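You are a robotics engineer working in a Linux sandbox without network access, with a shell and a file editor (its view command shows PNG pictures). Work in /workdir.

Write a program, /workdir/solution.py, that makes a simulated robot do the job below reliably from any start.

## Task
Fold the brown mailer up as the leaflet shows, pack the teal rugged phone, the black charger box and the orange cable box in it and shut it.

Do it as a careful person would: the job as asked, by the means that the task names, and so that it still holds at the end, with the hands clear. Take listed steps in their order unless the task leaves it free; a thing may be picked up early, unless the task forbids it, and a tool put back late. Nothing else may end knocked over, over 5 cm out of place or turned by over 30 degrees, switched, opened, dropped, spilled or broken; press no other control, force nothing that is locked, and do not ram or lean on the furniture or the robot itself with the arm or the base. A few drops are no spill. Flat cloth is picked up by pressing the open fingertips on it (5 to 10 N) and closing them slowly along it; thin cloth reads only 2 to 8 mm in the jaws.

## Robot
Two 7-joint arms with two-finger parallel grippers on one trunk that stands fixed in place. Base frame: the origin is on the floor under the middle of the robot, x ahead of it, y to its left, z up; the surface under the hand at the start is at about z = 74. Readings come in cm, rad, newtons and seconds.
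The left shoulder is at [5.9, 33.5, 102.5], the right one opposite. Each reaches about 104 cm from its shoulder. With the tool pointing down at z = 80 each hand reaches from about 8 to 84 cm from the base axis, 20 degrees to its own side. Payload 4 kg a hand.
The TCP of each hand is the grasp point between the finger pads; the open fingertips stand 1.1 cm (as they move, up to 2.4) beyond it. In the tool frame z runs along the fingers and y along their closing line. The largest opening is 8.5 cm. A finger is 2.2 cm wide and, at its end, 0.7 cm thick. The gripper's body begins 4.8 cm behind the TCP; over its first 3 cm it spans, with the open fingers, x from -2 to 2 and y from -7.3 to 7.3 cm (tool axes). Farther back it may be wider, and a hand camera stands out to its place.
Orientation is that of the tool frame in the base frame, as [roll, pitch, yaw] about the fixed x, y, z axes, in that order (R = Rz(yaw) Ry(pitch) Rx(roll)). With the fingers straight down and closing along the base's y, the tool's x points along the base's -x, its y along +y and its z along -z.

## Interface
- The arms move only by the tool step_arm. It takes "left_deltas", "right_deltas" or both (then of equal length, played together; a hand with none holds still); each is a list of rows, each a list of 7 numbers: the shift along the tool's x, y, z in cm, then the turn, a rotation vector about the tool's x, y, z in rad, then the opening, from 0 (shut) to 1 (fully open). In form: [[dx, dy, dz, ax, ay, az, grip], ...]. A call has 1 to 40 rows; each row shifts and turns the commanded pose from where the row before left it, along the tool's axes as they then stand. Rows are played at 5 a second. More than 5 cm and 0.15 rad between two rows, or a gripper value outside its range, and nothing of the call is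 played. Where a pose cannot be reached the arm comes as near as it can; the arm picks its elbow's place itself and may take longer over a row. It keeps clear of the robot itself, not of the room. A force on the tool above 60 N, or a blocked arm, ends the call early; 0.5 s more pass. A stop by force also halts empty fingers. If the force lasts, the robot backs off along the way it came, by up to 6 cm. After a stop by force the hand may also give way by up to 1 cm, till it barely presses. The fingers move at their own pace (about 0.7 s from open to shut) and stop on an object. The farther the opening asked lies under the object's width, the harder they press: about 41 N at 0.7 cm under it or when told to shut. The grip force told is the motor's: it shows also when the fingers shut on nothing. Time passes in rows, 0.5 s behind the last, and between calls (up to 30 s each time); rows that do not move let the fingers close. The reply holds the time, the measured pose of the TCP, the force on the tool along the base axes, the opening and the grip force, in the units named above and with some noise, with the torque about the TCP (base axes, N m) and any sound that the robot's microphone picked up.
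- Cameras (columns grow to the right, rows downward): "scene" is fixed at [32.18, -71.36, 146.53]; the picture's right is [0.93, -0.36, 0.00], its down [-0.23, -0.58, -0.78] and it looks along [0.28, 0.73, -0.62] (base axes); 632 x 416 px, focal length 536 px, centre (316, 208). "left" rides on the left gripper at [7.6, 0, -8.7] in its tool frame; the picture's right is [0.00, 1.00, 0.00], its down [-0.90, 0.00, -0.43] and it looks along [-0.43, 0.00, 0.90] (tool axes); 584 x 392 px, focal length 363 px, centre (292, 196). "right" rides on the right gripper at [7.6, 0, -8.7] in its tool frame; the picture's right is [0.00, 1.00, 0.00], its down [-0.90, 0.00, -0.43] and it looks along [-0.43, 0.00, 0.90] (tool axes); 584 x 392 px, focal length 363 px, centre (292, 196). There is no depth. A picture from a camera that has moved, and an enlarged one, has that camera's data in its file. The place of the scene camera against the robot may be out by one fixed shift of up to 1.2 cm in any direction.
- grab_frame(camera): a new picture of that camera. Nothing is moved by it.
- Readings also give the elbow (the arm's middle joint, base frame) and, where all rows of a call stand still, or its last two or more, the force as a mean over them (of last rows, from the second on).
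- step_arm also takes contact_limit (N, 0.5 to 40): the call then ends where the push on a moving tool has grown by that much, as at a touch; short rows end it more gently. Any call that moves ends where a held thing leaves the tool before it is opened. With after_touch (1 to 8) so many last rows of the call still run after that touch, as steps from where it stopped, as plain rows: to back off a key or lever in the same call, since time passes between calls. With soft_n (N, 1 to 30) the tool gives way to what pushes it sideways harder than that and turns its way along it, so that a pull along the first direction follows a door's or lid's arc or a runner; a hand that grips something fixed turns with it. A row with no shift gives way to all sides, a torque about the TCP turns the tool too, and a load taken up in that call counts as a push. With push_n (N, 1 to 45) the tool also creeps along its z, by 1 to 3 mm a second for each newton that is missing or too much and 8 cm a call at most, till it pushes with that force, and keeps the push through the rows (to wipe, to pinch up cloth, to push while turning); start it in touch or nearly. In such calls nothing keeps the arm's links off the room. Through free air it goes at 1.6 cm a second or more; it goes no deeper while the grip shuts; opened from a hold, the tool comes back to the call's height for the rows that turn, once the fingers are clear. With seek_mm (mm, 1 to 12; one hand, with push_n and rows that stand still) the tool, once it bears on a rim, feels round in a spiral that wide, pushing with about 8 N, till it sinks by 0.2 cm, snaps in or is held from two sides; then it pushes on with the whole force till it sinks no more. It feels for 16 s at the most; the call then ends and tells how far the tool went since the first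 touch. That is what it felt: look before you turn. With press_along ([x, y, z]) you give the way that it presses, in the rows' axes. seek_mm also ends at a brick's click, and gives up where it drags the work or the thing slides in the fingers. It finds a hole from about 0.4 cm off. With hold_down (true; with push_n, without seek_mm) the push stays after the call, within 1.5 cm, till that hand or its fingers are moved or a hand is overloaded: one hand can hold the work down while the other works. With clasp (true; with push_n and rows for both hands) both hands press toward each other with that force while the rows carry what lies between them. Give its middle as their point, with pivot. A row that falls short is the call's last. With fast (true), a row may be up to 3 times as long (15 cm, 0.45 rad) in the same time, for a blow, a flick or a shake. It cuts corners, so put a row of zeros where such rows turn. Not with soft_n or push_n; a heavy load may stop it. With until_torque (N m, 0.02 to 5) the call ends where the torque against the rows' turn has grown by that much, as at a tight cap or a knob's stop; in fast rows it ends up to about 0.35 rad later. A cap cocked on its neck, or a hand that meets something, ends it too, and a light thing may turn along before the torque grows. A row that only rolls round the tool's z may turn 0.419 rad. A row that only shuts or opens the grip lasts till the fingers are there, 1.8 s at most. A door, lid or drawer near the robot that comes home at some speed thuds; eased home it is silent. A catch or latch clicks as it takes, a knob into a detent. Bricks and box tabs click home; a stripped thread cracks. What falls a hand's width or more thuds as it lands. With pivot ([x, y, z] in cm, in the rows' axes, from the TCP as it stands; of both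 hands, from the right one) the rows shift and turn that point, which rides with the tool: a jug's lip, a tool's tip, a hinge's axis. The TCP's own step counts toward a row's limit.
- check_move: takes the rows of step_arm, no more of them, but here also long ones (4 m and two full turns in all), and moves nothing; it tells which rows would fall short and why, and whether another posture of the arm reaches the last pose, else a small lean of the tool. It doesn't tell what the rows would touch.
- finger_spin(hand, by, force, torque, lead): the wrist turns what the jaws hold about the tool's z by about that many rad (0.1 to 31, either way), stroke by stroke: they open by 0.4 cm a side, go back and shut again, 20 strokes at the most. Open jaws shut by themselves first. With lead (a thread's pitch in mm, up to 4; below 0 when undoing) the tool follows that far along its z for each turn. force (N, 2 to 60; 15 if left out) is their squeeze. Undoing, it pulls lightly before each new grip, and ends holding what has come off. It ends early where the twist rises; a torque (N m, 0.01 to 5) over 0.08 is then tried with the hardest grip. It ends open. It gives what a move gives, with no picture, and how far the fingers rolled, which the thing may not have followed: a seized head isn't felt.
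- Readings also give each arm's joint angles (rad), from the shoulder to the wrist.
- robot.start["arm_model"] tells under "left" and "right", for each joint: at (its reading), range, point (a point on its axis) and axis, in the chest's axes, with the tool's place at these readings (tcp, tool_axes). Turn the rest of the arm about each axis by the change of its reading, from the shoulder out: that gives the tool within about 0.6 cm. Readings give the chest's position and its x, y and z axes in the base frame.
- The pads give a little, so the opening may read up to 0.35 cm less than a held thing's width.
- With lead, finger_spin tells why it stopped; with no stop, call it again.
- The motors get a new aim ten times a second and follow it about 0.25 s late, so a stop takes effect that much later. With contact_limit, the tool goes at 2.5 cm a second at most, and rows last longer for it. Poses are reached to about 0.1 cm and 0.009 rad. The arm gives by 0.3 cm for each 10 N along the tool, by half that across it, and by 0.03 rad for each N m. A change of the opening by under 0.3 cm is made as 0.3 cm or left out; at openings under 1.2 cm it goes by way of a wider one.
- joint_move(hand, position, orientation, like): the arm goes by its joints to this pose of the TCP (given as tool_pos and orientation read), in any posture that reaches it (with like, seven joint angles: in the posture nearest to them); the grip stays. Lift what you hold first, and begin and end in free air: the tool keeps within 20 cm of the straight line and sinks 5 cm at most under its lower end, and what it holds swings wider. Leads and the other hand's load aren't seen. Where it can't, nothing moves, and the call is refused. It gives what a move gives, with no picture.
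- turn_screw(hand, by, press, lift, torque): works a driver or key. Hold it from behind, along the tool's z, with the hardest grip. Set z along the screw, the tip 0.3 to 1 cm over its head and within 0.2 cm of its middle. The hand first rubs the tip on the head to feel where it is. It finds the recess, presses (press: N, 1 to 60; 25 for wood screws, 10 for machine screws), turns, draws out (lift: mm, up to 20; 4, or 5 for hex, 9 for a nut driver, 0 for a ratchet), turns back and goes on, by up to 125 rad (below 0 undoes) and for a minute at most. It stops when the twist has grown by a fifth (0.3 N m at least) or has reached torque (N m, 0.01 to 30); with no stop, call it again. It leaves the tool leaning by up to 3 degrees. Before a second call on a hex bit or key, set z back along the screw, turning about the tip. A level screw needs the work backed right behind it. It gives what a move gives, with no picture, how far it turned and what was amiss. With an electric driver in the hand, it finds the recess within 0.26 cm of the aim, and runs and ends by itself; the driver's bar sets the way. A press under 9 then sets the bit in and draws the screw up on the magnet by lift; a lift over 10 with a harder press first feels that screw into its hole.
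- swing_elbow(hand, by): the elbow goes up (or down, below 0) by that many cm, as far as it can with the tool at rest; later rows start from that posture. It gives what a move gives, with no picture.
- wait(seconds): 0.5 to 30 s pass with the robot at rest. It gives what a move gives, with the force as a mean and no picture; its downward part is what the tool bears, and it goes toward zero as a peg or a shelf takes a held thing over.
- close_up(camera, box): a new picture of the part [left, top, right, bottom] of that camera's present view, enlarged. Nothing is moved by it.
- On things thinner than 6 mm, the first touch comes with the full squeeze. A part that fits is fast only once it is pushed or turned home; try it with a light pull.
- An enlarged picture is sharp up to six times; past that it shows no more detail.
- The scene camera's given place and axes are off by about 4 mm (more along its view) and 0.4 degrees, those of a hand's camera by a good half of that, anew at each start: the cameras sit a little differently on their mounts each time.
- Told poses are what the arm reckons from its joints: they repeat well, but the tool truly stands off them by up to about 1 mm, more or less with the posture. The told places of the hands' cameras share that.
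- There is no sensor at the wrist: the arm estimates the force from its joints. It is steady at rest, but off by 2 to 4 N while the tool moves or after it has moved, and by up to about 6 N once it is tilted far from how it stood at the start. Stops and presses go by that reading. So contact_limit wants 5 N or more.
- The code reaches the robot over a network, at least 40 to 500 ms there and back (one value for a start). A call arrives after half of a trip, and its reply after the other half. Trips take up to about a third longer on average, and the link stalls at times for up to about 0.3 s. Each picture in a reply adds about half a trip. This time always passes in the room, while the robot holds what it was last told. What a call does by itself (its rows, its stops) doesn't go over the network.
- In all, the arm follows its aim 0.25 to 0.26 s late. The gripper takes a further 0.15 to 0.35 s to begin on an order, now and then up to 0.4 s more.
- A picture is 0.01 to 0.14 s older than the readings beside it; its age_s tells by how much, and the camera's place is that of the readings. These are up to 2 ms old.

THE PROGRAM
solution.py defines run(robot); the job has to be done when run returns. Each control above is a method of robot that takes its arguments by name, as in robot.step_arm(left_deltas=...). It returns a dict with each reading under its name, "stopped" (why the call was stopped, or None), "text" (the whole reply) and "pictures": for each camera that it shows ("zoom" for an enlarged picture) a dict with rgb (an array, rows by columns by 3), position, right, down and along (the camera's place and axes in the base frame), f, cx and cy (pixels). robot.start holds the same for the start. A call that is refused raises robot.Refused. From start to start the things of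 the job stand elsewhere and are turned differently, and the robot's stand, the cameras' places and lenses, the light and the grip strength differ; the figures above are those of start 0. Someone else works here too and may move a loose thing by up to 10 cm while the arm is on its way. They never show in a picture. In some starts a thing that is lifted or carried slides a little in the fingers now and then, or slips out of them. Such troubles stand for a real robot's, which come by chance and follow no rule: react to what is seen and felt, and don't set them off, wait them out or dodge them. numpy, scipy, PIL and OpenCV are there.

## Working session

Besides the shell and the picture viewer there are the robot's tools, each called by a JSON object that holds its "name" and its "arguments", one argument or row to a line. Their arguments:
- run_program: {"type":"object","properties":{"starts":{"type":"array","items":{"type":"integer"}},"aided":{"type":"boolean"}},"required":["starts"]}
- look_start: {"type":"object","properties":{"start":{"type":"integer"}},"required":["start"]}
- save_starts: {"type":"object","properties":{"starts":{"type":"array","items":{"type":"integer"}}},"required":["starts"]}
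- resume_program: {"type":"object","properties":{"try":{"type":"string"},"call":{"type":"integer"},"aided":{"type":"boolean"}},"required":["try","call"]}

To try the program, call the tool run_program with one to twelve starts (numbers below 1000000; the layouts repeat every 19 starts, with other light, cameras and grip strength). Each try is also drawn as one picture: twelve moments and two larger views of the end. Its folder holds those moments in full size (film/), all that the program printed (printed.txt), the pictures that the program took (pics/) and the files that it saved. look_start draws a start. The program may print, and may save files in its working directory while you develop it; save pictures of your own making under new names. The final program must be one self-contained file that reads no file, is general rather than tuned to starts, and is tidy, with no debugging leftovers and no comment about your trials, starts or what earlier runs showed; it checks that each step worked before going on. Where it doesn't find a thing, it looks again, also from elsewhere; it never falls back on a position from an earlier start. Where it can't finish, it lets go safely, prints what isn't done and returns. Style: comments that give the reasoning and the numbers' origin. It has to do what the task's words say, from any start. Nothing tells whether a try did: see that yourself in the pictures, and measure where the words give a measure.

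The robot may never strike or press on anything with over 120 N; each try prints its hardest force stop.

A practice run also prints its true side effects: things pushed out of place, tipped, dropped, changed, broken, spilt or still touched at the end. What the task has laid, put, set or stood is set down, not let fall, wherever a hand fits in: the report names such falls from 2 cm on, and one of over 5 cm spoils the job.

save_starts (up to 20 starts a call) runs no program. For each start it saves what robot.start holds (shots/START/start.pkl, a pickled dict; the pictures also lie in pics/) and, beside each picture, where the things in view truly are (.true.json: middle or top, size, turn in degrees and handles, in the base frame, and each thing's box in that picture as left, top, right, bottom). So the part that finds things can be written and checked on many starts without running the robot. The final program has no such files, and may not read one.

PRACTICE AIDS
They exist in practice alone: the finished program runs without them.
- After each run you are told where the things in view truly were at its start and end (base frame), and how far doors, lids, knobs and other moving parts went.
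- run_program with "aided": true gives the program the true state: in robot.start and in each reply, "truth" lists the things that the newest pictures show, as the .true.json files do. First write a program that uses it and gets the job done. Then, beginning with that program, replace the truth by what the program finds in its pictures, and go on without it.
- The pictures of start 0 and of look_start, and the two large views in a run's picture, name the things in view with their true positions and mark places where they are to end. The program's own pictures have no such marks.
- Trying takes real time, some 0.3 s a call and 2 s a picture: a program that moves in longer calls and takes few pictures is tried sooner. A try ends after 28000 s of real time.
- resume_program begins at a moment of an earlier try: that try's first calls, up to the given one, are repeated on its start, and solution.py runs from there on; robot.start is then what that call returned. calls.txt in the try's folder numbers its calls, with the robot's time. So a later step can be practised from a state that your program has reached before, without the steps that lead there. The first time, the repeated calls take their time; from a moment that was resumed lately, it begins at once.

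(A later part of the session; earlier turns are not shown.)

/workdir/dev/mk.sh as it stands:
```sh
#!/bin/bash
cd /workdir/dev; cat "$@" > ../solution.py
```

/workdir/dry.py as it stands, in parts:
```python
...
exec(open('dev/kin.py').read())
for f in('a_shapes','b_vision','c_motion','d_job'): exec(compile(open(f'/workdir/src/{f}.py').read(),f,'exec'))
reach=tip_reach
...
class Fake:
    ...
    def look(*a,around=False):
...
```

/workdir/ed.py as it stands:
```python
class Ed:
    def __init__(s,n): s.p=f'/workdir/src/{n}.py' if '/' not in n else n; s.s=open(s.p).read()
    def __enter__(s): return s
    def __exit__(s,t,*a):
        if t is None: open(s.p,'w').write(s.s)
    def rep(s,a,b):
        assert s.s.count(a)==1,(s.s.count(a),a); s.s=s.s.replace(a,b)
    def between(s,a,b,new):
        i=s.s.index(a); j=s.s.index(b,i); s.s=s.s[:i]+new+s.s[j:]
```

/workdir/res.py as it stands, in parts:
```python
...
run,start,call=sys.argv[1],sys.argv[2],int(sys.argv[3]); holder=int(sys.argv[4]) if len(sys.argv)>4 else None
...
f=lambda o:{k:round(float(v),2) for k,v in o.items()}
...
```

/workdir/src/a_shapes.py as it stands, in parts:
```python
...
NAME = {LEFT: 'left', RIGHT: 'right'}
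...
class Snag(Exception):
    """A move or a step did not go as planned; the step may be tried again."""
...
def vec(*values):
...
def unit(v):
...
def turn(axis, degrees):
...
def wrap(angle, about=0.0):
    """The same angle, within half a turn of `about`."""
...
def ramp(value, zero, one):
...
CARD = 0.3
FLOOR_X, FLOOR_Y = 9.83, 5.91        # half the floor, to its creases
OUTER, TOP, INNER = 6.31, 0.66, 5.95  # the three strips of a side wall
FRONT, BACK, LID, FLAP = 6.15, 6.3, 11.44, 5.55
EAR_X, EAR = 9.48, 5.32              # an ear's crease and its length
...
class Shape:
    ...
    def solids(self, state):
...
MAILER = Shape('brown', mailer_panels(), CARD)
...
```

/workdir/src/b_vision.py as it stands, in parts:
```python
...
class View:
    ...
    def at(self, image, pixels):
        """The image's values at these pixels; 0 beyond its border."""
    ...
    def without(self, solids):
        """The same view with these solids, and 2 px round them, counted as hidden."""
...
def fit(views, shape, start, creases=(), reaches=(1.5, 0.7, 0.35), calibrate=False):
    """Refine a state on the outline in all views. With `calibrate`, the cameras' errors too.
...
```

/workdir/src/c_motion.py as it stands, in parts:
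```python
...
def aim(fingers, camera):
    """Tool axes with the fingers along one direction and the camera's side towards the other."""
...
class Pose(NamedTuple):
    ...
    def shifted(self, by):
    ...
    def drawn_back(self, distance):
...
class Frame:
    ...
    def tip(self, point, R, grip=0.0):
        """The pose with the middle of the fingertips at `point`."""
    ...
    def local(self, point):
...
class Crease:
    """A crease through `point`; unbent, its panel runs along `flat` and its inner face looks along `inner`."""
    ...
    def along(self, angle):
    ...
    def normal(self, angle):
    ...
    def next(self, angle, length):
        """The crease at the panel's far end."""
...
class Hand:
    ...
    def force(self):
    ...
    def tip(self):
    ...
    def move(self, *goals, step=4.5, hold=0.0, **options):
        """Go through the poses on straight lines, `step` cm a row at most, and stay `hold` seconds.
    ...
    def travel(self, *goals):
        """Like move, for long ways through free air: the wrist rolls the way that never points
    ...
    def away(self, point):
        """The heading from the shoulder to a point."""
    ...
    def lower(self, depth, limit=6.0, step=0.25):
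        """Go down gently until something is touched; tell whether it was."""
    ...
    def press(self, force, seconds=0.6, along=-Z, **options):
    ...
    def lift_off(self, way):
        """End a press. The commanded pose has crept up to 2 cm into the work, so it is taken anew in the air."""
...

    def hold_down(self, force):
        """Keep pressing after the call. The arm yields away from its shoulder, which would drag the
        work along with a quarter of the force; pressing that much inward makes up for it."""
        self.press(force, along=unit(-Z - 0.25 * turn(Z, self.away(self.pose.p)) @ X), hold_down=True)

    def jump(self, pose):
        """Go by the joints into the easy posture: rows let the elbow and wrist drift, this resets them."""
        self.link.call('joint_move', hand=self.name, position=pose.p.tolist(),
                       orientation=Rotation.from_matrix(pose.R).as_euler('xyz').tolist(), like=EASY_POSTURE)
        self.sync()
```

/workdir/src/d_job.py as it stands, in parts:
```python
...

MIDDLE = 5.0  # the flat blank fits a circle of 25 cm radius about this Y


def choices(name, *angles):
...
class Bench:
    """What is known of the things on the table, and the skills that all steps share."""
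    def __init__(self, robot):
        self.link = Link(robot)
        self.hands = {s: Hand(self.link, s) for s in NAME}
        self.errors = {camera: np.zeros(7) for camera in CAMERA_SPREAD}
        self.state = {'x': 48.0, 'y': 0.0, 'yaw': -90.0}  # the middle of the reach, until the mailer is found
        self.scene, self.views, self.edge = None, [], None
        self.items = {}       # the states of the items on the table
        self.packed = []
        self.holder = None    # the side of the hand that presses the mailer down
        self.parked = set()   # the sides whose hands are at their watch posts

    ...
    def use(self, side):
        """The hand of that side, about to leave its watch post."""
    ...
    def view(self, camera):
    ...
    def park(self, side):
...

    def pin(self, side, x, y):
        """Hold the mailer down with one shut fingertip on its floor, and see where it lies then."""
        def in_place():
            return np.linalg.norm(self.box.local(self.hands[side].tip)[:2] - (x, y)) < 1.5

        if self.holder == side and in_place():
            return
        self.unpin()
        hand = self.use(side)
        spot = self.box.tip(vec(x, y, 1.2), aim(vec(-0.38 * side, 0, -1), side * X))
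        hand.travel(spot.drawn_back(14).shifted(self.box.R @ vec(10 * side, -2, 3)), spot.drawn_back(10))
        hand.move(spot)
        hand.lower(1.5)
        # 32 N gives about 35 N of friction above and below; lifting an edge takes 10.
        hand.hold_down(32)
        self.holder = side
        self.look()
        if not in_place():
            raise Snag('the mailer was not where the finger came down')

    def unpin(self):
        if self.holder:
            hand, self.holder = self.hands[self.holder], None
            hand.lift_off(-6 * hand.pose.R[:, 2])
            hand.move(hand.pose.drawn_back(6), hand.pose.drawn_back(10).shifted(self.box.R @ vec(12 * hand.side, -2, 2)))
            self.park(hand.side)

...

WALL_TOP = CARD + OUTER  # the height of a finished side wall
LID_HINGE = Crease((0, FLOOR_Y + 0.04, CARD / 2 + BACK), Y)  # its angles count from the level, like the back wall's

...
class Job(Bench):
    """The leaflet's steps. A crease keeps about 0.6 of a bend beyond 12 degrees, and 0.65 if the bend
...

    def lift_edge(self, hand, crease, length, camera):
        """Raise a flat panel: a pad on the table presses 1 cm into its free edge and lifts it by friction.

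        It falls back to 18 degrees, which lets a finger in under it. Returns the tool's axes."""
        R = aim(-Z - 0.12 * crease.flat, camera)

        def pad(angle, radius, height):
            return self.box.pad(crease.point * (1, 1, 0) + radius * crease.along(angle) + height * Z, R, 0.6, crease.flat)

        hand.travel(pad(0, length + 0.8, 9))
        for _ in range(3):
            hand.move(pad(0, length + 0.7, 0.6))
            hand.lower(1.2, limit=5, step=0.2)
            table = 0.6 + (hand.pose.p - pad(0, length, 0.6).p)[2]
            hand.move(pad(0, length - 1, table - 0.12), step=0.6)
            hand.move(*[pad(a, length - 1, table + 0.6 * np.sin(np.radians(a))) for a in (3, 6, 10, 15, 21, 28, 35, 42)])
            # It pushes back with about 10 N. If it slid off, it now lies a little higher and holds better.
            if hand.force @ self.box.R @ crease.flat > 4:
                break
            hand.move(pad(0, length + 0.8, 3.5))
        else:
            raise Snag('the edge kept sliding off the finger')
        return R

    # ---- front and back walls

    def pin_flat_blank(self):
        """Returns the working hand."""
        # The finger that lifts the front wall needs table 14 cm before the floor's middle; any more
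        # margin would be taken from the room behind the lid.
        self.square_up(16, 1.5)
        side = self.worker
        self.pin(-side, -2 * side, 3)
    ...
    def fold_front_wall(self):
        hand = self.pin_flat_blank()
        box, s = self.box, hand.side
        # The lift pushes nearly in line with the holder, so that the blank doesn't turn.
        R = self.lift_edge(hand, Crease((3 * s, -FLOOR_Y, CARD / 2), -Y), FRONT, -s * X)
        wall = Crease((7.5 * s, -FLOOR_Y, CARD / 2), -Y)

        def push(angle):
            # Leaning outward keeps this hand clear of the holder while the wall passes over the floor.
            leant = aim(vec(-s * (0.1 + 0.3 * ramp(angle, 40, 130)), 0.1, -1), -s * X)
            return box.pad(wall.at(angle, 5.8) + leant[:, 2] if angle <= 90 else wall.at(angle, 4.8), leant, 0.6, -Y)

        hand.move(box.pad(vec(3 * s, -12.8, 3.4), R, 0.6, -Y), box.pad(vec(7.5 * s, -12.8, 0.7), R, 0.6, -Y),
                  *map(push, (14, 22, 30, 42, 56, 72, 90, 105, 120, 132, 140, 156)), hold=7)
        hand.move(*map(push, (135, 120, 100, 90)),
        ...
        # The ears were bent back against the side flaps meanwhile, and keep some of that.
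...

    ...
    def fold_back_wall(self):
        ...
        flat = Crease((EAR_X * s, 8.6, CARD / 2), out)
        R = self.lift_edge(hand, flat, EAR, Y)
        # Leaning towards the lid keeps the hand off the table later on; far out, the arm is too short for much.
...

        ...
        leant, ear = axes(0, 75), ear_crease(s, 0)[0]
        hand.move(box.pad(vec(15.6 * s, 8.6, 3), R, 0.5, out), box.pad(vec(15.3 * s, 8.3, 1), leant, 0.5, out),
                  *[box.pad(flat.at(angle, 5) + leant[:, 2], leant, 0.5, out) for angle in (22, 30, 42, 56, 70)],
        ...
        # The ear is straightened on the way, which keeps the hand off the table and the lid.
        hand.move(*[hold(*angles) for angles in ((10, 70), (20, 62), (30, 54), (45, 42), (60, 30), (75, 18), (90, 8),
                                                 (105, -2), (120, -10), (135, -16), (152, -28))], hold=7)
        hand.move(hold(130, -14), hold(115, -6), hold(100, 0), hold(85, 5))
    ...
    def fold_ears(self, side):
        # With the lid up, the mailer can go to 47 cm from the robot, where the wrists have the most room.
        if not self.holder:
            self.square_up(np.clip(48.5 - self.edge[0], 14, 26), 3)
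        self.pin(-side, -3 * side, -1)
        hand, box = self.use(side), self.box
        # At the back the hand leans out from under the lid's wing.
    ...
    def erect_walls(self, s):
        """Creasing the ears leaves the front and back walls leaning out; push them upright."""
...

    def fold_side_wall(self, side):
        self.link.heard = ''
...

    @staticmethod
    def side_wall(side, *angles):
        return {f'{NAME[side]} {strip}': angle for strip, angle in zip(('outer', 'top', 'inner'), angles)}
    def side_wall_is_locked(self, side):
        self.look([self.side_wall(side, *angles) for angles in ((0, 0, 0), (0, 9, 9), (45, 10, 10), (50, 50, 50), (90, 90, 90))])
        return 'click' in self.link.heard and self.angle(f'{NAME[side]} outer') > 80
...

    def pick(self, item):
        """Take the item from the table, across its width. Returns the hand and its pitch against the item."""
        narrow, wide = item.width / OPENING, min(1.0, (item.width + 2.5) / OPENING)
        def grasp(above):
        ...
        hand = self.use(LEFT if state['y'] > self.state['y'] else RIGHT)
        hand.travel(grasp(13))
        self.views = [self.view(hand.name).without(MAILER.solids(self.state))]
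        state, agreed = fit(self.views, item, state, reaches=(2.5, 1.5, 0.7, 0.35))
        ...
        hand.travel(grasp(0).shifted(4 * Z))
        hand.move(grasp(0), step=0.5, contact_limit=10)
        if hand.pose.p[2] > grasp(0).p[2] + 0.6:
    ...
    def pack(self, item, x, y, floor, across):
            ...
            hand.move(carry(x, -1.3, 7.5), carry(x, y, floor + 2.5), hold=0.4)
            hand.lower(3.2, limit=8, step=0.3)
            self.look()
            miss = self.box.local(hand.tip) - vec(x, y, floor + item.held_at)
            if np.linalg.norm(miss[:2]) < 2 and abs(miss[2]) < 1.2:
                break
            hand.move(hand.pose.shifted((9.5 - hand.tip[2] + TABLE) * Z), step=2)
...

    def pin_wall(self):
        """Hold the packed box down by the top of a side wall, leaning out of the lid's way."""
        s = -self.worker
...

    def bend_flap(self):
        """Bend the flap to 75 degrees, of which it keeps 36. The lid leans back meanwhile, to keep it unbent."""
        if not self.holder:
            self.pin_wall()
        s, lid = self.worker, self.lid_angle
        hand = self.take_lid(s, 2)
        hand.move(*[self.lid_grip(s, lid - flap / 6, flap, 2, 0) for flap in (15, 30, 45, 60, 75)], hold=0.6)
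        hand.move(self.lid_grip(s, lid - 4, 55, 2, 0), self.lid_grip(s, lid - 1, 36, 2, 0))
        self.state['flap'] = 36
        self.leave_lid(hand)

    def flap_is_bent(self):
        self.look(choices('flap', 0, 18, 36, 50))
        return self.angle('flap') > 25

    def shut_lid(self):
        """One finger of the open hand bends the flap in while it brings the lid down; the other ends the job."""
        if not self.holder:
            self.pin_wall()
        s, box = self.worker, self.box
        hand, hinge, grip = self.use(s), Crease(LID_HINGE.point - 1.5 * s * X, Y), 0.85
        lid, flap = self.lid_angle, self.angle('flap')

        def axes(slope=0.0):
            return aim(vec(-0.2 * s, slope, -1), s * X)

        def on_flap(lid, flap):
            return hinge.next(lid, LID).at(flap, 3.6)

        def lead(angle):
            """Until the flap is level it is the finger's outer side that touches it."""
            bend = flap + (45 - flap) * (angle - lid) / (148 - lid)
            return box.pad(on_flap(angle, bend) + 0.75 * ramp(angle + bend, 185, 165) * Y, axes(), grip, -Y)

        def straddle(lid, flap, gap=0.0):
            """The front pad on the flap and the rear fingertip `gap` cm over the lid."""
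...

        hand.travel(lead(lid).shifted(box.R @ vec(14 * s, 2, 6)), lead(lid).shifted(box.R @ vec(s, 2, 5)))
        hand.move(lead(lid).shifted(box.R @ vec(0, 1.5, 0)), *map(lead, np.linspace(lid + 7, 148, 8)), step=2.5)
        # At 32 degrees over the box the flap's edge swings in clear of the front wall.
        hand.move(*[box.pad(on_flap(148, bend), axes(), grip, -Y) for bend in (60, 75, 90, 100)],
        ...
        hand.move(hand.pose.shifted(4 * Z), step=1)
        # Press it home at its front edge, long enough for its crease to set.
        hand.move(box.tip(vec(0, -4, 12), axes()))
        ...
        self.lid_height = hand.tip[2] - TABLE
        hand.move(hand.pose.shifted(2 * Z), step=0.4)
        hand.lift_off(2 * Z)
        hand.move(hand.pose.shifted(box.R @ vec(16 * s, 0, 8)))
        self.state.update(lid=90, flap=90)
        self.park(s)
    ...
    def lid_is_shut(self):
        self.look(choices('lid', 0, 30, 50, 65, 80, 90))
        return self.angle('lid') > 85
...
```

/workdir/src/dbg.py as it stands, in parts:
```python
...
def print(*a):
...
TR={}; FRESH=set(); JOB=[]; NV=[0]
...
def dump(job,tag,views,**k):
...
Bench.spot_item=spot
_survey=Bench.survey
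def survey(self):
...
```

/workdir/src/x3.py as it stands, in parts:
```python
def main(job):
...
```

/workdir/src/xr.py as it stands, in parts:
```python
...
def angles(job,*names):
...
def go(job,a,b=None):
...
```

View /tmp/m.png

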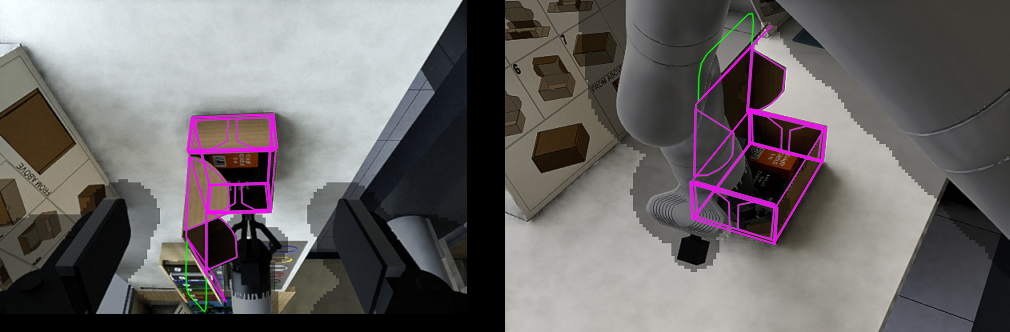

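```bash
cd /workdir
python3 - <<'E'
from ed import Ed
with Ed('c_motion') as e:
    e.between("    def hold_down(self, force):","    def jump(",'''    def hold_down(self, force, along=-Z):
        """Keep pressing after the call. The arm yields away from its shoulder, which would drag the
        work along with a quarter of the force; pressing that much inward makes up for it."""
        self.press(force, along=unit(along - 0.25 * turn(Z, self.away(self.pose.p)) @ X), hold_down=True)

''')
with Ed('d_job') as e:
    e.rep("""        self.packed = []
""","""        self.lifted = set()   # the panels that no longer lie flat on the table
        self.packed = []
""")
    e.between("    def pin(self, side, x, y):","    def unpin(",'''    def holds(self, side, point):
        """Whether that hand presses on the mailer at this point."""
        hand = self.hands[side]
        return self.holder == side and hand.force[2] > 15 and np.linalg.norm(self.box.local(hand.tip) - point) < 1.8

    def pin(self, side, x, y):
        """Hold the mailer down with the shut fingertips on its floor."""
        self.hold_mailer(side, vec(x, y, 0.6), 0.38, -Z)

    def pin_wall(self):
        """Hold the packed box down by the top of a side wall.

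        The hand leans just enough for the lid to pass it. Friction is 0.5, so its sloping tip
        would slide off the wall's edge unless it also pressed a little inward."""
        side = -self.worker
        self.hold_mailer(side, vec(10.3 * side, -1, WALL_TOP - 0.3), 0.36, -Z - 0.15 * side * X)

    def hold_mailer(self, side, point, lean, push):
        if self.holds(side, point):
            return
        self.unpin()
        hand = self.use(side)
        spot = self.box.tip(point + 0.7 * Z, aim(vec(-lean * side, 0, -1), side * X))
        hand.travel(spot.drawn_back(14).shifted(self.box.R @ vec(10 * side, -2, 3)), spot.drawn_back(10))
        hand.move(spot)
        if not hand.lower(1.6):
            raise Snag('the finger found nothing to press on')
        # 40 N gives 20 N of friction on the table, and the finger holds as much; lifting an edge takes up to 20.
        hand.hold_down(40, self.box.R @ push)
        self.holder = side
        self.look()
        if not self.holds(side, point):
            raise Snag('the mailer was not where the finger came down')

''')
    e.rep("MIDDLE = 5.0  # the flat blank fits a circle of 25 cm radius about this Y\n","MIDDLE = 5.0             # the flat blank fits a circle of 25 cm radius about this Y\nWALL_TOP = CARD + OUTER  # the height of a finished side wall\n")
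    e.rep("WALL_TOP = CARD + OUTER  # the height of a finished side wall\nLID_HINGE","LID_HINGE")
    e.between('''    def pin_wall(self):
        """Hold the packed box down by the top of a side wall, leaning out''',"    def bend_flap(","")
    e.between("    def lift_edge(","    # ---- front and back walls",'''    def lift_edge(self, hand, name, crease, length, camera, overlap=1.0):
        """Raise a flat panel: a pad on the table presses into its free edge and lifts it by friction.

        Each cm of overlap presses with 13 N. The panel falls back to 18 degrees, which lets a finger
        in under it. Returns the tool's axes."""
        R = aim(-Z - 0.12 * crease.flat, camera)

        def pad(angle, radius, height):
            return self.box.pad(crease.point * (1, 1, 0) + radius * crease.along(angle) + height * Z, R, 0.6, crease.flat)

        hand.travel(pad(0, length + 0.8, 9))
        for radius in length - overlap - vec(0, 0.3, 0.6):
            if name in self.lifted:
                break
            hand.move(pad(0, length + 0.7, 0.6))
            hand.lower(1.2, limit=5, step=0.2)
            table = 0.6 + (hand.pose.p - pad(0, length, 0.6).p)[2]
            hand.move(pad(0, radius, table - 0.12), step=0.6)
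            hand.move(*[pad(a, radius, table + 0.6 * np.sin(np.radians(a))) for a in (3, 6, 10, 15, 21, 28, 35, 42)])
            if hand.force @ self.box.R @ crease.flat > 4:
                self.lifted.add(name)
            hand.move(pad(0, length + 0.8, 3.2))
        if name not in self.lifted:
            raise Snag('the edge kept sliding off the finger')
        return R

''')
    e.rep("""        R = self.lift_edge(hand, Crease((3 * s, -FLOOR_Y, CARD / 2), -Y), FRONT, -s * X)
""","""        # This crease is the longest, and needs the most friction.
        R = self.lift_edge(hand, 'front', Crease((3 * s, -FLOOR_Y, CARD / 2), -Y), FRONT, -s * X, overlap=1.5)
""")
    e.rep("hand.move(box.pad(vec(3 * s, -12.8, 3.4), R, 0.6, -Y), box.pad(vec(7.5 * s, -12.8, 0.7), R, 0.6, -Y),","hand.move(box.pad(vec(7.5 * s, -12.8, 0.7), R, 0.6, -Y),")
    e.rep("R = self.lift_edge(hand, flat, EAR, Y)","self.lift_edge(hand, f'{NAME[s]} back ear', flat, EAR, Y)")
    e.rep("hand.move(box.pad(vec(15.6 * s, 8.6, 3), R, 0.5, out), box.pad(vec(15.3 * s, 8.3, 1), leant, 0.5, out),","hand.move(box.pad(vec(15.3 * s, 8.3, 1), leant, 0.5, out),")
    e.between("    def fold_side_wall(self, side):","    @staticmethod\n    def side_wall",'''    def stand_side_flap(self, hand):
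        """Raise a side flap so that it stays in the air, and break its two close creases."""
        box, side, out = self.box, hand.side, hand.side * X
        wall = Crease((FLOOR_X * side, 0, CARD / 2), out)
        R = self.lift_edge(hand, f'{hand.name} flap', wall.next(0, OUTER + TOP / 2), INNER + TOP / 2, -Y)

        def push(outer, inner, overlap=0.9):
            """A pad behind the flap's end, with its outer strip and the two others bent by these angles."""
            return box.pad(wall.next(outer, OUTER + TOP / 2).at(inner, INNER) + overlap * R[:, 2], R, 0.6, out)

        def pad(x, z):
            return box.pad(vec(x * side, 0, z), R, 0.6, out)

        hand.move(pad(23.6, 0.15), push(0, 10), push(0, 20), push(3, 32), push(12, 36), push(25, 36), push(40, 34),
                  push(55, 30, 1.2), push(70, 25, 1.5), push(86, 20, 1.5),
                  # A crease gives way at 15 degrees, and the first one to do so would take the whole
                  # fold. A push 1.5 cm from them has 1.4 times the leverage on the lower one.
                  pad(9.4, 9.8), pad(9.6, 8.6), pad(8.9, 8.4), pad(8.2, 7.9), pad(8.9, 8.4), pad(10.3, 9),
                  pad(14, 10), pad(21, 9), pad(22, 13))

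    def fold_side_wall(self, side):
        self.link.heard = ''
        self.pin(-side, -3.5 * side, -1)
        # The ears rise into the side wall's way if the front or back wall leans by more than 6 degrees.
        for _ in range(3):
            if min(self.angle('front'), self.angle('back')) < 85:
                self.erect_walls(side)
                self.look(choices('front', 87, 80, 72), choices('back', 87, 80, 72))
        hand, box, R = self.use(side), self.box, aim(vec(0, 0.08, -1), -Y)

        def fork(x, z, grip=0.73, lean=0):
            """The inner pad at (x, z), then leant outward about the wall's foot."""
            foot, tilt = vec(FLOOR_X * side, -0.3, 0), turn(side * Y, lean)
            return box.pad(foot + tilt @ vec((x - FLOOR_X) * side, 0, z), tilt @ R, grip, -side * X)

        if self.angle(f'{hand.name} inner') < 40:
            self.stand_side_flap(hand)
            # The inner finger rolls the flap's end over, which also brings the wall upright.
            hand.move(*[fork(*way) for way in ((22, 13), (21.5, 7.5), (19, 7.5), (17, 9), (14, 10.5), (10.8, 11),
                                               (9.3, 10.7), (7.7, 9.8), (6.5, 8.4), (6, 6.9), (6.1, 5.5))])
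        else:
            # A wall that did not lock has sprung out by 40 degrees, curled; it is taken as it leans.
            hand.travel(fork(6.1, 16, 0.62, 40))
            hand.move(fork(6.1, 8, 0.62, 40), *[fork(6.1, 5.3, 0.62, lean) for lean in (40, 30, 20, 10, 0)], step=1.5)
        self.state.update(self.side_wall(side, 50, 50, 50))
        hand.move(*[fork(6.4, z) for z in (4.2, 3, 1.8, 0.7)])
        for grip in (0.5, 0.35, 0.25, 0.17, 0, 0.3):
            hand.move(box.tip(vec(9.5 * side, -0.3, 0.7), R, grip), hold=0.4)
        hand.move(box.tip(vec(9.5 * side, -0.3, 12), R, 0.3))
        # If the squeeze has not snapped the two tabs into the floor's slots, a push on the top does.
        if 'click' not in self.link.heard:
            hand.move(box.tip(vec(9.45 * side, -0.5, 12), R), box.tip(vec(9.45 * side, -0.5, WALL_TOP + 1), R))
            hand.lower(1.6)
            hand.press(25, seconds=1.6)
            hand.lift_off(4 * Z)
        hand.move(box.tip(vec(22 * side, -5, 16), R))
        self.state.update(self.side_wall(side, 90, 90, 90), front=89, back=89)
        self.park(side)

''')
    e.rep("((0, 0, 0), (0, 9, 9), (45, 10, 10), (50, 50, 50), (90, 90, 90))])","\n                   ((0, 0, 0), (0, 5, 12), (45, 20, 12), (50, 50, 50), (50, 30, 75), (90, 90, 90))])")
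    e.rep("for angles in \n","for angles in\n")
    # picking
    e.between("        hand.travel(grasp(13))\n","        hand.move(grasp(0), step=0.5",'''        # It is checked from 13 cm above and again from 5 cm, as someone may move it meanwhile.
        for above in (13, 5):
            hand.travel(grasp(above))
            state = self.recheck(hand, item, state)
        hand.travel(grasp(0).shifted(4 * Z))
''')
    e.rep('''    def pick(self, item):
''','''    def recheck(self, hand, item, state):
        """The item's exact place, from the hand above it."""
        self.views = [self.view(hand.name).without(MAILER.solids(self.state))]
        state, agreed = fit(self.views, item, state, reaches=(2.5, 1.5, 0.7, 0.35))
        if agreed < 0.55:
            raise Snag(f'the {item.name} is no longer where it was')
        return state

    def pick(self, item):
''')
    e.rep("""            if np.linalg.norm(miss[:2]) < 2 and abs(miss[2]) < 1.2:
""","""            # Spread round the phone, the fingers' links meet the walls up to 1.4 cm before it is down.
            if np.linalg.norm(miss[:2]) < 2 and miss[2] < 1.6:
""")
    e.rep("hand.lower(3.2, limit=8, step=0.3)","hand.lower(floor + 2.6, limit=8, step=0.3)")
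    # flap and lid
    e.rep("""        if not self.holder:
            self.pin_wall()
        s, lid = self.worker, self.lid_angle
""","""        self.pin_wall()
        s, lid = self.worker, self.lid_angle
""")
    e.rep("""        self.state['flap'] = 36
""","""        if hand.width < 0.15:
            raise Snag('the flap slid out of the fingers')
        self.state['flap'] = 36
""")
    e.rep("""        self.look(choices('flap', 0, 18, 36, 50))
        return self.angle('flap') > 25
""","""        \"\"\"Whether it stayed in the fingers through the bend, and no picture shows it straight again.\"\"\"
        self.look()
        return self.angle('flap') > 18
""")
    e.between("    def shut_lid(self):","        def on_flap(",'''    def tuck_flap(self, hand, axes):
        """One finger of the open hand bends the flap in while it brings the lid down; the other ends the job."""
        s, box, grip = hand.side, self.box, 0.85
        hinge = Crease(LID_HINGE.point - 1.5 * s * X, Y)
        lid, flap = self.lid_angle, min(36, self.angle('flap'))

''')
    e.between("        def lead(angle):","        def straddle(",'''        def lead(share):
            """Until the flap is level it is the finger's outer side that touches it."""
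            angle, bend = lid + share * (148 - lid), flap + share * (45 - flap)
            return box.pad(on_flap(angle, bend) + 0.75 * ramp(angle + bend, 185, 165) * Y, axes(), grip, -Y)

''')
    e.between("        hand.travel(lead(lid)","        # At 32 degrees",'''        behind = lead(0).shifted(-1.3 * box.R @ hinge.normal(lid + flap))
        hand.travel(behind.shifted(box.R @ vec(14 * s, 1, 5.5)), behind.shifted(box.R @ vec(s, 1, 4.5)))
        hand.move(behind, *map(lead, np.linspace(0.12, 1, 8)), step=2.5)
''')
    e.between("        # Press it home at its front edge","        hand.move(hand.pose.shifted(2 * Z), step=0.4)",'''
    def shut_lid(self):
        def axes(slope=0.0):
            return aim(vec(-0.2 * s, slope, -1), s * X)

        self.pin_wall()
        s, box = self.worker, self.box
        hand = self.use(s)
        # A lid that stays lower than 20 degrees over the box has its flap in already.
        if self.lid_angle < 160:
            self.tuck_flap(hand, axes)
        else:
            hand.travel(box.tip(vec(14 * s, -4, 16), axes()))
        # Press it home at its front edge, long enough for its crease to set.
        hand.move(box.tip(vec(0, -4, 12), axes()))
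        if not hand.lower(7, limit=10, step=0.5):
            raise Snag('the lid was not under the finger')
        hand.press(15, seconds=7)
''')
    e.rep("box.R @ vec(16 * s, 0, 8)))\n        self.state.update(lid=90, flap=90)","box.R @ vec(16 * s, 0, 8)))\n        self.state.update(lid=90, flap=90)")
    e.rep("self.look(choices('lid', 0, 30, 50, 65, 80, 90))","self.look([{'lid': lid, 'flap': flap} for lid in (0, 30, 55) for flap in (35, 65)]\n                  + [{'lid': lid, 'flap': 90} for lid in (65, 80, 90)])")
with Ed('dbg') as e:
    e.rep("_survey=Bench.survey","""_rc=Job.recheck
def rc(self,hand,item,state):
    r=None
    try: r=_rc(self,hand,item,state); return r
    finally:
        dump(self,'hover',self.views,item=item.name,start=state); t=TR.get(item.name); f,q=fit(self.views,item,state,reaches=(2.5,1.5,.7,.35))
        print('   hover',item.name[:6],f'q{q:.2f}',np.round([f[k]-state[k] for k in('x','y','yaw')],1),t and np.round([f['x']-t['centre'][0],f['y']-t['centre'][1],wrap(2*(f['yaw']-t['yaw']))/2],1))
Job.recheck=rc
_survey=Bench.survey""")
E
./mk.sh dbg.py; sed -n 1,200p dry.py | cut -c1-220
```

```text
"""kinematic dry run of src/: joint margins, hand-hand and hand-mailer clearance.  dry.py x y yaw edge"""
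import sys,pickle,numpy as np
from scipy.spatial import cKDTree
from scipy.spatial.transform import Rotation as Rot
A=lambda *v: np.array(v,float)
exec(open('dev/kin.py').read())
for f in('a_shapes','b_vision','c_motion','d_job'): exec(compile(open(f'/workdir/src/{f}.py').read(),f,'exec'))
reach=tip_reach
def box(x0,x1,y0,y1,z0,z1,st=1.0):
    f=lambda a,b:np.linspace(a,b,max(2,int(abs(b-a)/st)+2)); return np.stack(np.meshgrid(f(x0,x1),f(y0,y1),f(z0,z1)),-1).reshape(-1,3)
_c={}
def cloud(g):
    g=round(g,1)
    if g in _c: return _c[g]
    t=reach(g); w=g*4.25; P=[]
    for s in(-1,1):
        P+=[box(-1.1,1.1,s*w,s*(w+.75),t-3.75,t),box(-1.95,1.95,s*w,s*(w+3.1),t-5.6,t-4.6),box(-1.95,1.95,0,s*(6+1.3*g),-7.5,-5.0)]
    a=np.linspace(0,6.28,20)
    for z in np.arange(-31,-6.5,1.5): r=3.75 if z>-11 else 4.6; P.append(np.c_[r*np.cos(a),r*np.sin(a),z+0*a])
    P+=[box(6.2,9,-1.4,1.4,-10.2,-7.2),box(4,8.5,-4.5,4.5,-20,-14,1.5),box(-6.5,-4,-2.5,2.5,-16,-11,1.5)]
    _c[g]=np.vstack(P); return _c[g]
def stack():
    f=sys._getframe(2); o=[]
    while f: o.append(f'{f.f_code.co_name}:{f.f_lineno}' if f.f_code.co_filename=='d_job' else f.f_code.co_name); f=f.f_back
    return o
def where(): return [n for n in stack() if ':' in n and 'lambda' not in n and 'step' not in n][:2]
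class Fake:
    class Refused(Exception): pass
    def __init__(s):
        s.start=pickle.load(open('shots/16/start.pkl','rb')); s.n=0; s.t=0; s.job=None; s.w={}
        s.arm={h:Arm(s.start,h) for h in('left','right')}; s.q={h:s.arm[h].q0.copy() for h in s.arm}
        s.P={h:[np.array(s.start[h+'_tool_pos']),Rot.from_euler('xyz',s.start[h+'_orientation']).as_matrix(),1.] for h in('left','right')}
    def pts(s,h): p,R,g=s.P[h]; return p+cloud(g)@R.T
    def card(s):
        S=MAILER.solids(s.job.state); w=np.random.RandomState(0).dirichlet([.3]*4,150)
        return cKDTree(np.vstack([MAILER.edges(s.job.state)]+[w@x[[0,1,2,len(x)//2-1]] for x in S]))
    def reply(s,stopped=None,heard=''):
        r=dict(s.start); r.update(text='',stopped=stopped,t=s.t,heard=heard)
        for h,(p,R,g) in s.P.items(): r[h+'_tool_pos']=list(p); r[h+'_orientation']=list(Rot.from_matrix(R).as_euler('xyz')); r[h+'_gripper_width']=max(.36,g*8.5+(1 if any(n.startswith(('pick','pack')) for n in stack()) 
        return r
    def step_arm(s,left_deltas=None,right_deltas=None,**k):
        s.n+=1; D={h:d for h,d in(('left',left_deltas),('right',right_deltas)) if d}; dm=99; low=99; st=None; err=0; mar={h:(9,0) for h in D}; am=99; jump=0; el=999; cm=99
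        free='travel' in stack(); card=s.card() if free else None
        for i in range(len(next(iter(D.values())))):
            s.t+=.2
            for h,d in D.items():
                p,R,g=s.P[h]; row=np.array(d[i]); assert np.linalg.norm(row[:3])<5 and np.linalg.norm(row[3:6])<.15,(row,where())
                s.P[h]=[p+R@row[:3],R@Rot.from_rotvec(row[3:6]).as_matrix(),row[6]]; p,R,g=s.P[h]
                q,e=s.arm[h].ik(s.q[h],(p,R)); jump=max(jump,abs(q-s.q[h]).max()); s.q[h]=q; err=max(err,e); m=np.minimum(q-s.arm[h].lo,s.arm[h].hi-q); mar[h]=min(mar[h],(m.min(),m.argmin()+1))
                low=min(low,s.pts(h)[np.abs(cloud(g)[:,2]-reach(g))>4,2].min()-74)
                if free: cm=min(cm,card.query(s.pts(h),distance_upper_bound=4)[0].min())
                if 'contact_limit' in k and (s.pts(h)[:,2].min()<74.05 or 'lower' in stack() and i>=(11 if any('shut_lid' in n for n in stack()) else 8 if any('pack' in n for n in stack()) else 3)): st='touch'
            dm=min(dm,cKDTree(s.pts('left')).query(s.pts('right'),distance_upper_bound=8)[0].min())
            am=min(am,s.gap()); el=min(el,*[s.arm[h].fk(s.q[h])[2][3:6,2].min() for h in D])
            if st: break
        s.t+=.8; bad=[]
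        if dm<2.5: bad.append(f'hands {dm:.1f}')
        if cm<1: bad.append(f'card {cm:.1f}')
        if low<1.2: bad.append(f'low {low:.1f}')
        if err>3e-3: bad.append(f'SHORT {err:.3f}')
        if am<12: bad.append(f'arms {am:.1f}')
        if el<87: bad.append(f'elbow {el:.0f}')
        if jump>.6: bad.append(f'jump {jump:.1f}')
        for h,(a,c) in mar.items():
            if a<.1: bad.append(f'{h} j{c} {a:.2f} q{s.q[h].round(1)} wrist {(s.P[h][0]-30.9*s.P[h][1][:,2]).round(0)} box {s.job.box.origin.round(0)}')
        if bad: print(f'  call {s.n} {where()}: {bad}')
        return s.reply(st,'click' if k.get('push_n')==12 else '')
    def gap(s):
        P=[]
        for h in s.arm:
            p,R,pts,_=s.arm[h].fk(s.q[h]); k=[pts[1],pts[3],pts[5],p-R[:,2]*14]; P.append(np.vstack([np.linspace(a,c,12) for a,c in zip(k,k[1:])]))
        return cKDTree(P[0]).query(P[1])[0].min()
    def joint_move(s,hand,position,orientation,like):
        s.n+=1; h=hand; R=Rot.from_euler('xyz',orientation).as_matrix(); q=A(*like); p,R0,_,_=s.arm[h].fk(q); g=s.P[h][2]
        q=min((s.arm[h].ik(A(*like[:6],j7),(A(*position),R),pull=A(*like)) for j7 in(-2.5,-1.2,0,1.2,2.5)),key=lambda r:(r[1]>3e-3,np.linalg.norm(r[0]-like))); q,e=q
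        q0=s.q[h]; p0=s.P[h][0]; dev=0; sink=0; am=99; cm=99; card=s.card(); dm=99
        for t in np.linspace(0,1,21):
            s.q[h]=q0+t*(q-q0); p,Rt=s.arm[h].fk(s.q[h])[:2]; s.P[h]=[p,Rt,g]; dev=max(dev,np.linalg.norm(p-np.linspace(p0,position,30),axis=1).min()); sink=max(sink,min(p0[2],position[2])-p[2]); am=min(am,s.gap())
            cm=min(cm,card.query(s.pts(h),distance_upper_bound=5)[0].min()); dm=min(dm,cKDTree(s.pts('left')).query(s.pts('right'),distance_upper_bound=8)[0].min())
        s.P[h][:2]=A(*position),R; s.t+=1+2.5*abs(q-q0).max()
        if dev>12 or sink>3 or am<12 or e>3e-3 or cm<3 or dm<3: print(f'  call {s.n} joint_move {h} {where()} dev {dev:.0f} sink {sink:.0f} arms {am:.0f} card {cm:.1f} hands {dm:.1f} e {e:.3f} from {q0.round(1)}')
        return s.reply()
def dry(x,y,yaw,edge,items=((57,30,20),(50,-34,70),(65,-35,130))):
    f=Fake(); job=f.job=Job(f); IT=dict(zip((PHONE,CHARGER,CABLE),[dict(zip(('x','y','yaw'),i)) for i in items]))
    def survey():
        for s,h in job.hands.items(): h.jump(job.watch_pose(s,3))
        job.state.update(x=x,y=y,yaw=yaw); job.edge=(edge,0); job.items=dict(IT)
        job.items={}; job.spot_item=lambda *a:None; job.scan([],[PHONE]); job.items=dict(IT)
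    def look(*a,around=False):
        if around:
            job.state.update(front=70,back=70)
            for s in job.parked:
                for dx in(-14,14,0): job.hands[s].travel(job.watch_pose(s,dx))
    job.survey=survey; job.look=look; job.view=job.close_view=lambda *a:type('V',(),dict(without=lambda *a:None))(); job.spot_item=lambda v,i,*a,**k:IT[i]
    globals()['fit']=lambda v,s,st,*a,**k:(st,1)
    job.survey()
    for st in job.steps(): job.step(*st)
if __name__=='__main__':
    if len(sys.argv)==5 and '.' in sys.argv[1]: dry(*map(float,sys.argv[1:5]))
    else:
        L=pickle.load(open('layouts.pkl','rb')); E={3:20.5,4:34,6:20.5,8:26,9:32,10:30,11:26}
        for k in map(int,sys.argv[1:] or range(19)):
            print('==',k); dry(*L[k][:3],L[k][3] or E[k],L[k][4])
```

```bash
cd /workdir && ls && wc -l src/*.py && cat mk.sh && cat src/a_shapes.py
```

```text
__pycache__
dev
dry.py
ed.py
hov.py
layouts.pkl
lg.sh
log.jsonl
mk.sh
mont.py
mvf.sh
off.py
ortho.py
pics
res.py
runs
shotlib.py
shots
solution.py
src
start0
tv.py
  147 src/a_shapes.py
  277 src/b_vision.py
  236 src/c_motion.py
  783 src/d_job.py
   93 src/dbg.py
    6 src/x1.py
   22 src/x2.py
   26 src/x3.py
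   22 src/xr.py
 1612 total
#!/bin/bash
cd /workdir/src; cat a_shapes.py b_vision.py c_motion.py d_job.py "$@" > ../solution.py; python3 -m py_compile ../solution.py
"""Fold the brown mailer up, pack the phone and the two small boxes in it, and shut it.

Lengths are in cm, angles in degrees, forces in N. Most moves are written in the mailer's own
frame: origin on the table under the middle of its floor, X to the right, Y towards the lid, Z up.
A side is -1 (left) or +1 (right). The mailer's place and the angles of its creases are found by
fitting a hinged model of the blank to its outline in the pictures.
"""
from copy import copy
from functools import partial
from typing import NamedTuple

import cv2
import numpy as np
from scipy.optimize import least_squares
from scipy.spatial.transform import Rotation

TABLE = 74.0
LEFT, RIGHT = -1, 1
NAME = {LEFT: 'left', RIGHT: 'right'}
X, Y, Z = np.eye(3)


class Snag(Exception):
    """A move or a step did not go as planned; the step may be tried again."""


class GiveUp(Exception):
    """The job can't be finished."""


def vec(*values):
    return np.array(values, float)


def unit(v):
    return np.asarray(v, float) / np.linalg.norm(v)


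def turn(axis, degrees):
    return cv2.Rodrigues(np.radians(degrees) * np.asarray(axis, float))[0]


def wrap(angle, about=0.0):
    """The same angle, within half a turn of `about`."""
    return about + (angle - about + 180) % 360 - 180


def ramp(value, zero, one):
    return np.clip((value - zero) / (one - zero), 0, 1)


# ---------------------------------------------------------------------------- the things' shapes

# The blank's measures, taken from pictures of it lying flat. Creases lie in the card's mid-plane.
CARD = 0.3
FLOOR_X, FLOOR_Y = 9.83, 5.91        # half the floor, to its creases
OUTER, TOP, INNER = 6.31, 0.66, 5.95  # the three strips of a side wall
FRONT, BACK, LID, FLAP = 6.15, 6.3, 11.44, 5.55
EAR_X, EAR = 9.48, 5.32              # an ear's crease and its length
WING_X = 8.7                         # a lid wing's crease


class Panel(NamedTuple):
    name: str
    parent: str
    crease: tuple   # a point of its crease, on the flat blank
    outward: tuple  # the way it extends from there
    outline: list   # convex, on the flat blank


def rectangle(x0, x1, y0, y1):
    return [(x0, y0), (x1, y0), (x1, y1), (x0, y1)]


def mailer_panels():
    lid, flap = FLOOR_Y + BACK, FLOOR_Y + BACK + LID
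    top, inner = FLOOR_X + OUTER, FLOOR_X + OUTER + TOP
    end, tip = inner + INNER, flap + FLAP
    half_flap = [(8.1, flap), (8.1, tip - 2.0), (7.55, tip - 0.55), (6.1, tip)]
    panels = [
        Panel('floor', '', (0, 0), (0, 1), rectangle(-FLOOR_X, FLOOR_X, -FLOOR_Y, FLOOR_Y)),
        Panel('front', 'floor', (0, -FLOOR_Y), (0, -1), rectangle(-EAR_X, EAR_X, -FLOOR_Y - FRONT, -FLOOR_Y)),
        Panel('back', 'floor', (0, FLOOR_Y), (0, 1), rectangle(-EAR_X, EAR_X, FLOOR_Y, lid)),
        Panel('lid', 'back', (0, lid), (0, 1), rectangle(-WING_X, WING_X, lid, flap)),
        Panel('flap', 'lid', (0, flap), (0, 1), half_flap + [(-x, y) for x, y in half_flap[::-1]])]
    ear = [(EAR_X, 6.1), (14.8, 6.1), (14.8, 10.3), (12.4, 11.75), (EAR_X, 11.8)]
    wing = [(WING_X, 12.45), (10.6, 13.25), (12.2, 14.8), (13.4, 16.5), (13.9, 17.7), (13.9, 21.05), (WING_X, 22.85)]
    strip = [(inner, -5.55), (end, -5.3), (end + 0.15, -4), (end + 0.15, 4), (end, 5.3), (inner, 5.55)]
    for s, side in NAME.items():
        for name, parent, x, f, outline in (
                ('outer', 'floor', FLOOR_X, 1, rectangle(FLOOR_X, top, -6, 6)),
                ('top', f'{side} outer', top, 1, rectangle(top, inner, -5.55, 5.55)),
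                ('inner', f'{side} top', inner, 1, strip),
                ('front ear', 'front', EAR_X, -1, ear), ('back ear', 'back', EAR_X, 1, ear),
                ('wing', 'lid', WING_X, 1, wing)):
            panels.append(Panel(f'{side} {name}', parent, (s * x, 0), (s, 0), [(s * u, f * v) for u, v in outline]))
    return panels


class Shape:
    """Slabs joined by creases. A state is a dict: x, y, z (over the table), yaw and the creases' angles."""

    def __init__(self, colour, panels, thickness):
        self.colour, self.panels = colour, panels
        self.corners, edges = [], []
        for i, panel in enumerate(panels):
            faces = [np.array([(*corner, z) for corner in panel.outline], float) for z in (0, thickness)]
            self.corners.append(np.vstack(faces))
            for face in faces:
                for a, b in zip(face, np.roll(face, -1, 0)):
                    n = int(np.linalg.norm(b - a) / 0.6)
                    edges += [(i, *(a + (b - a) * (k + 0.5) / n), *unit(b - a)) for k in range(n)]
        edges = np.array(edges)
        self.owner, self.edge_points, self.edge_ways = edges[:, 0].astype(int), edges[:, 1:4], edges[:, 4:]

    def placed(self, state):
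        """Each panel's rotation and shift from the flat blank into the base frame."""
        frames = {'': (turn(Z, state['yaw']), vec(state['x'], state['y'], TABLE + state.get('z', 0)))}
        for panel in self.panels:
            R, t = frames[panel.parent]
            fold = turn((panel.outward[1], -panel.outward[0], 0), state.get(panel.name, 0))
            crease = vec(*panel.crease, CARD / 2)
            frames[panel.name] = R @ fold, t + R @ (crease - fold @ crease)
        return [np.array(part) for part in zip(*list(frames.values())[1:])]

    def solids(self, state):
        return [corners @ R.T + t for corners, R, t in zip(self.corners, *self.placed(state))]

    def edges(self, state, along=0.0):
        """Points spread over all edges, moved `along` them."""
        R, t = self.placed(state)
        return np.einsum('nij,nj->ni', R[self.owner], self.edge_points + along * self.edge_ways) + t[self.owner]


class Item(Shape):
    def __init__(self, name, colour, width, length, height, held_at):
        outline = rectangle(-width / 2, width / 2, -length / 2, length / 2)
        super().__init__(colour, [Panel('body', '', (0, 0), (0, 1), outline)], height)
        self.name, self.width, self.length, self.height = name, width, length, height
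        self.held_at = held_at  # the fingertips' height over its underside


MAILER = Shape('brown', mailer_panels(), CARD)
PHONE = Item('teal rugged phone', 'teal', 5.8, 12.8, 1.6, 0.6)
CHARGER = Item('black charger box', 'black', 4.2, 6.2, 2.6, 0.6)
CABLE = Item('orange cable box', 'orange', 4.0, 7.5, 1.8, 0.4)
```

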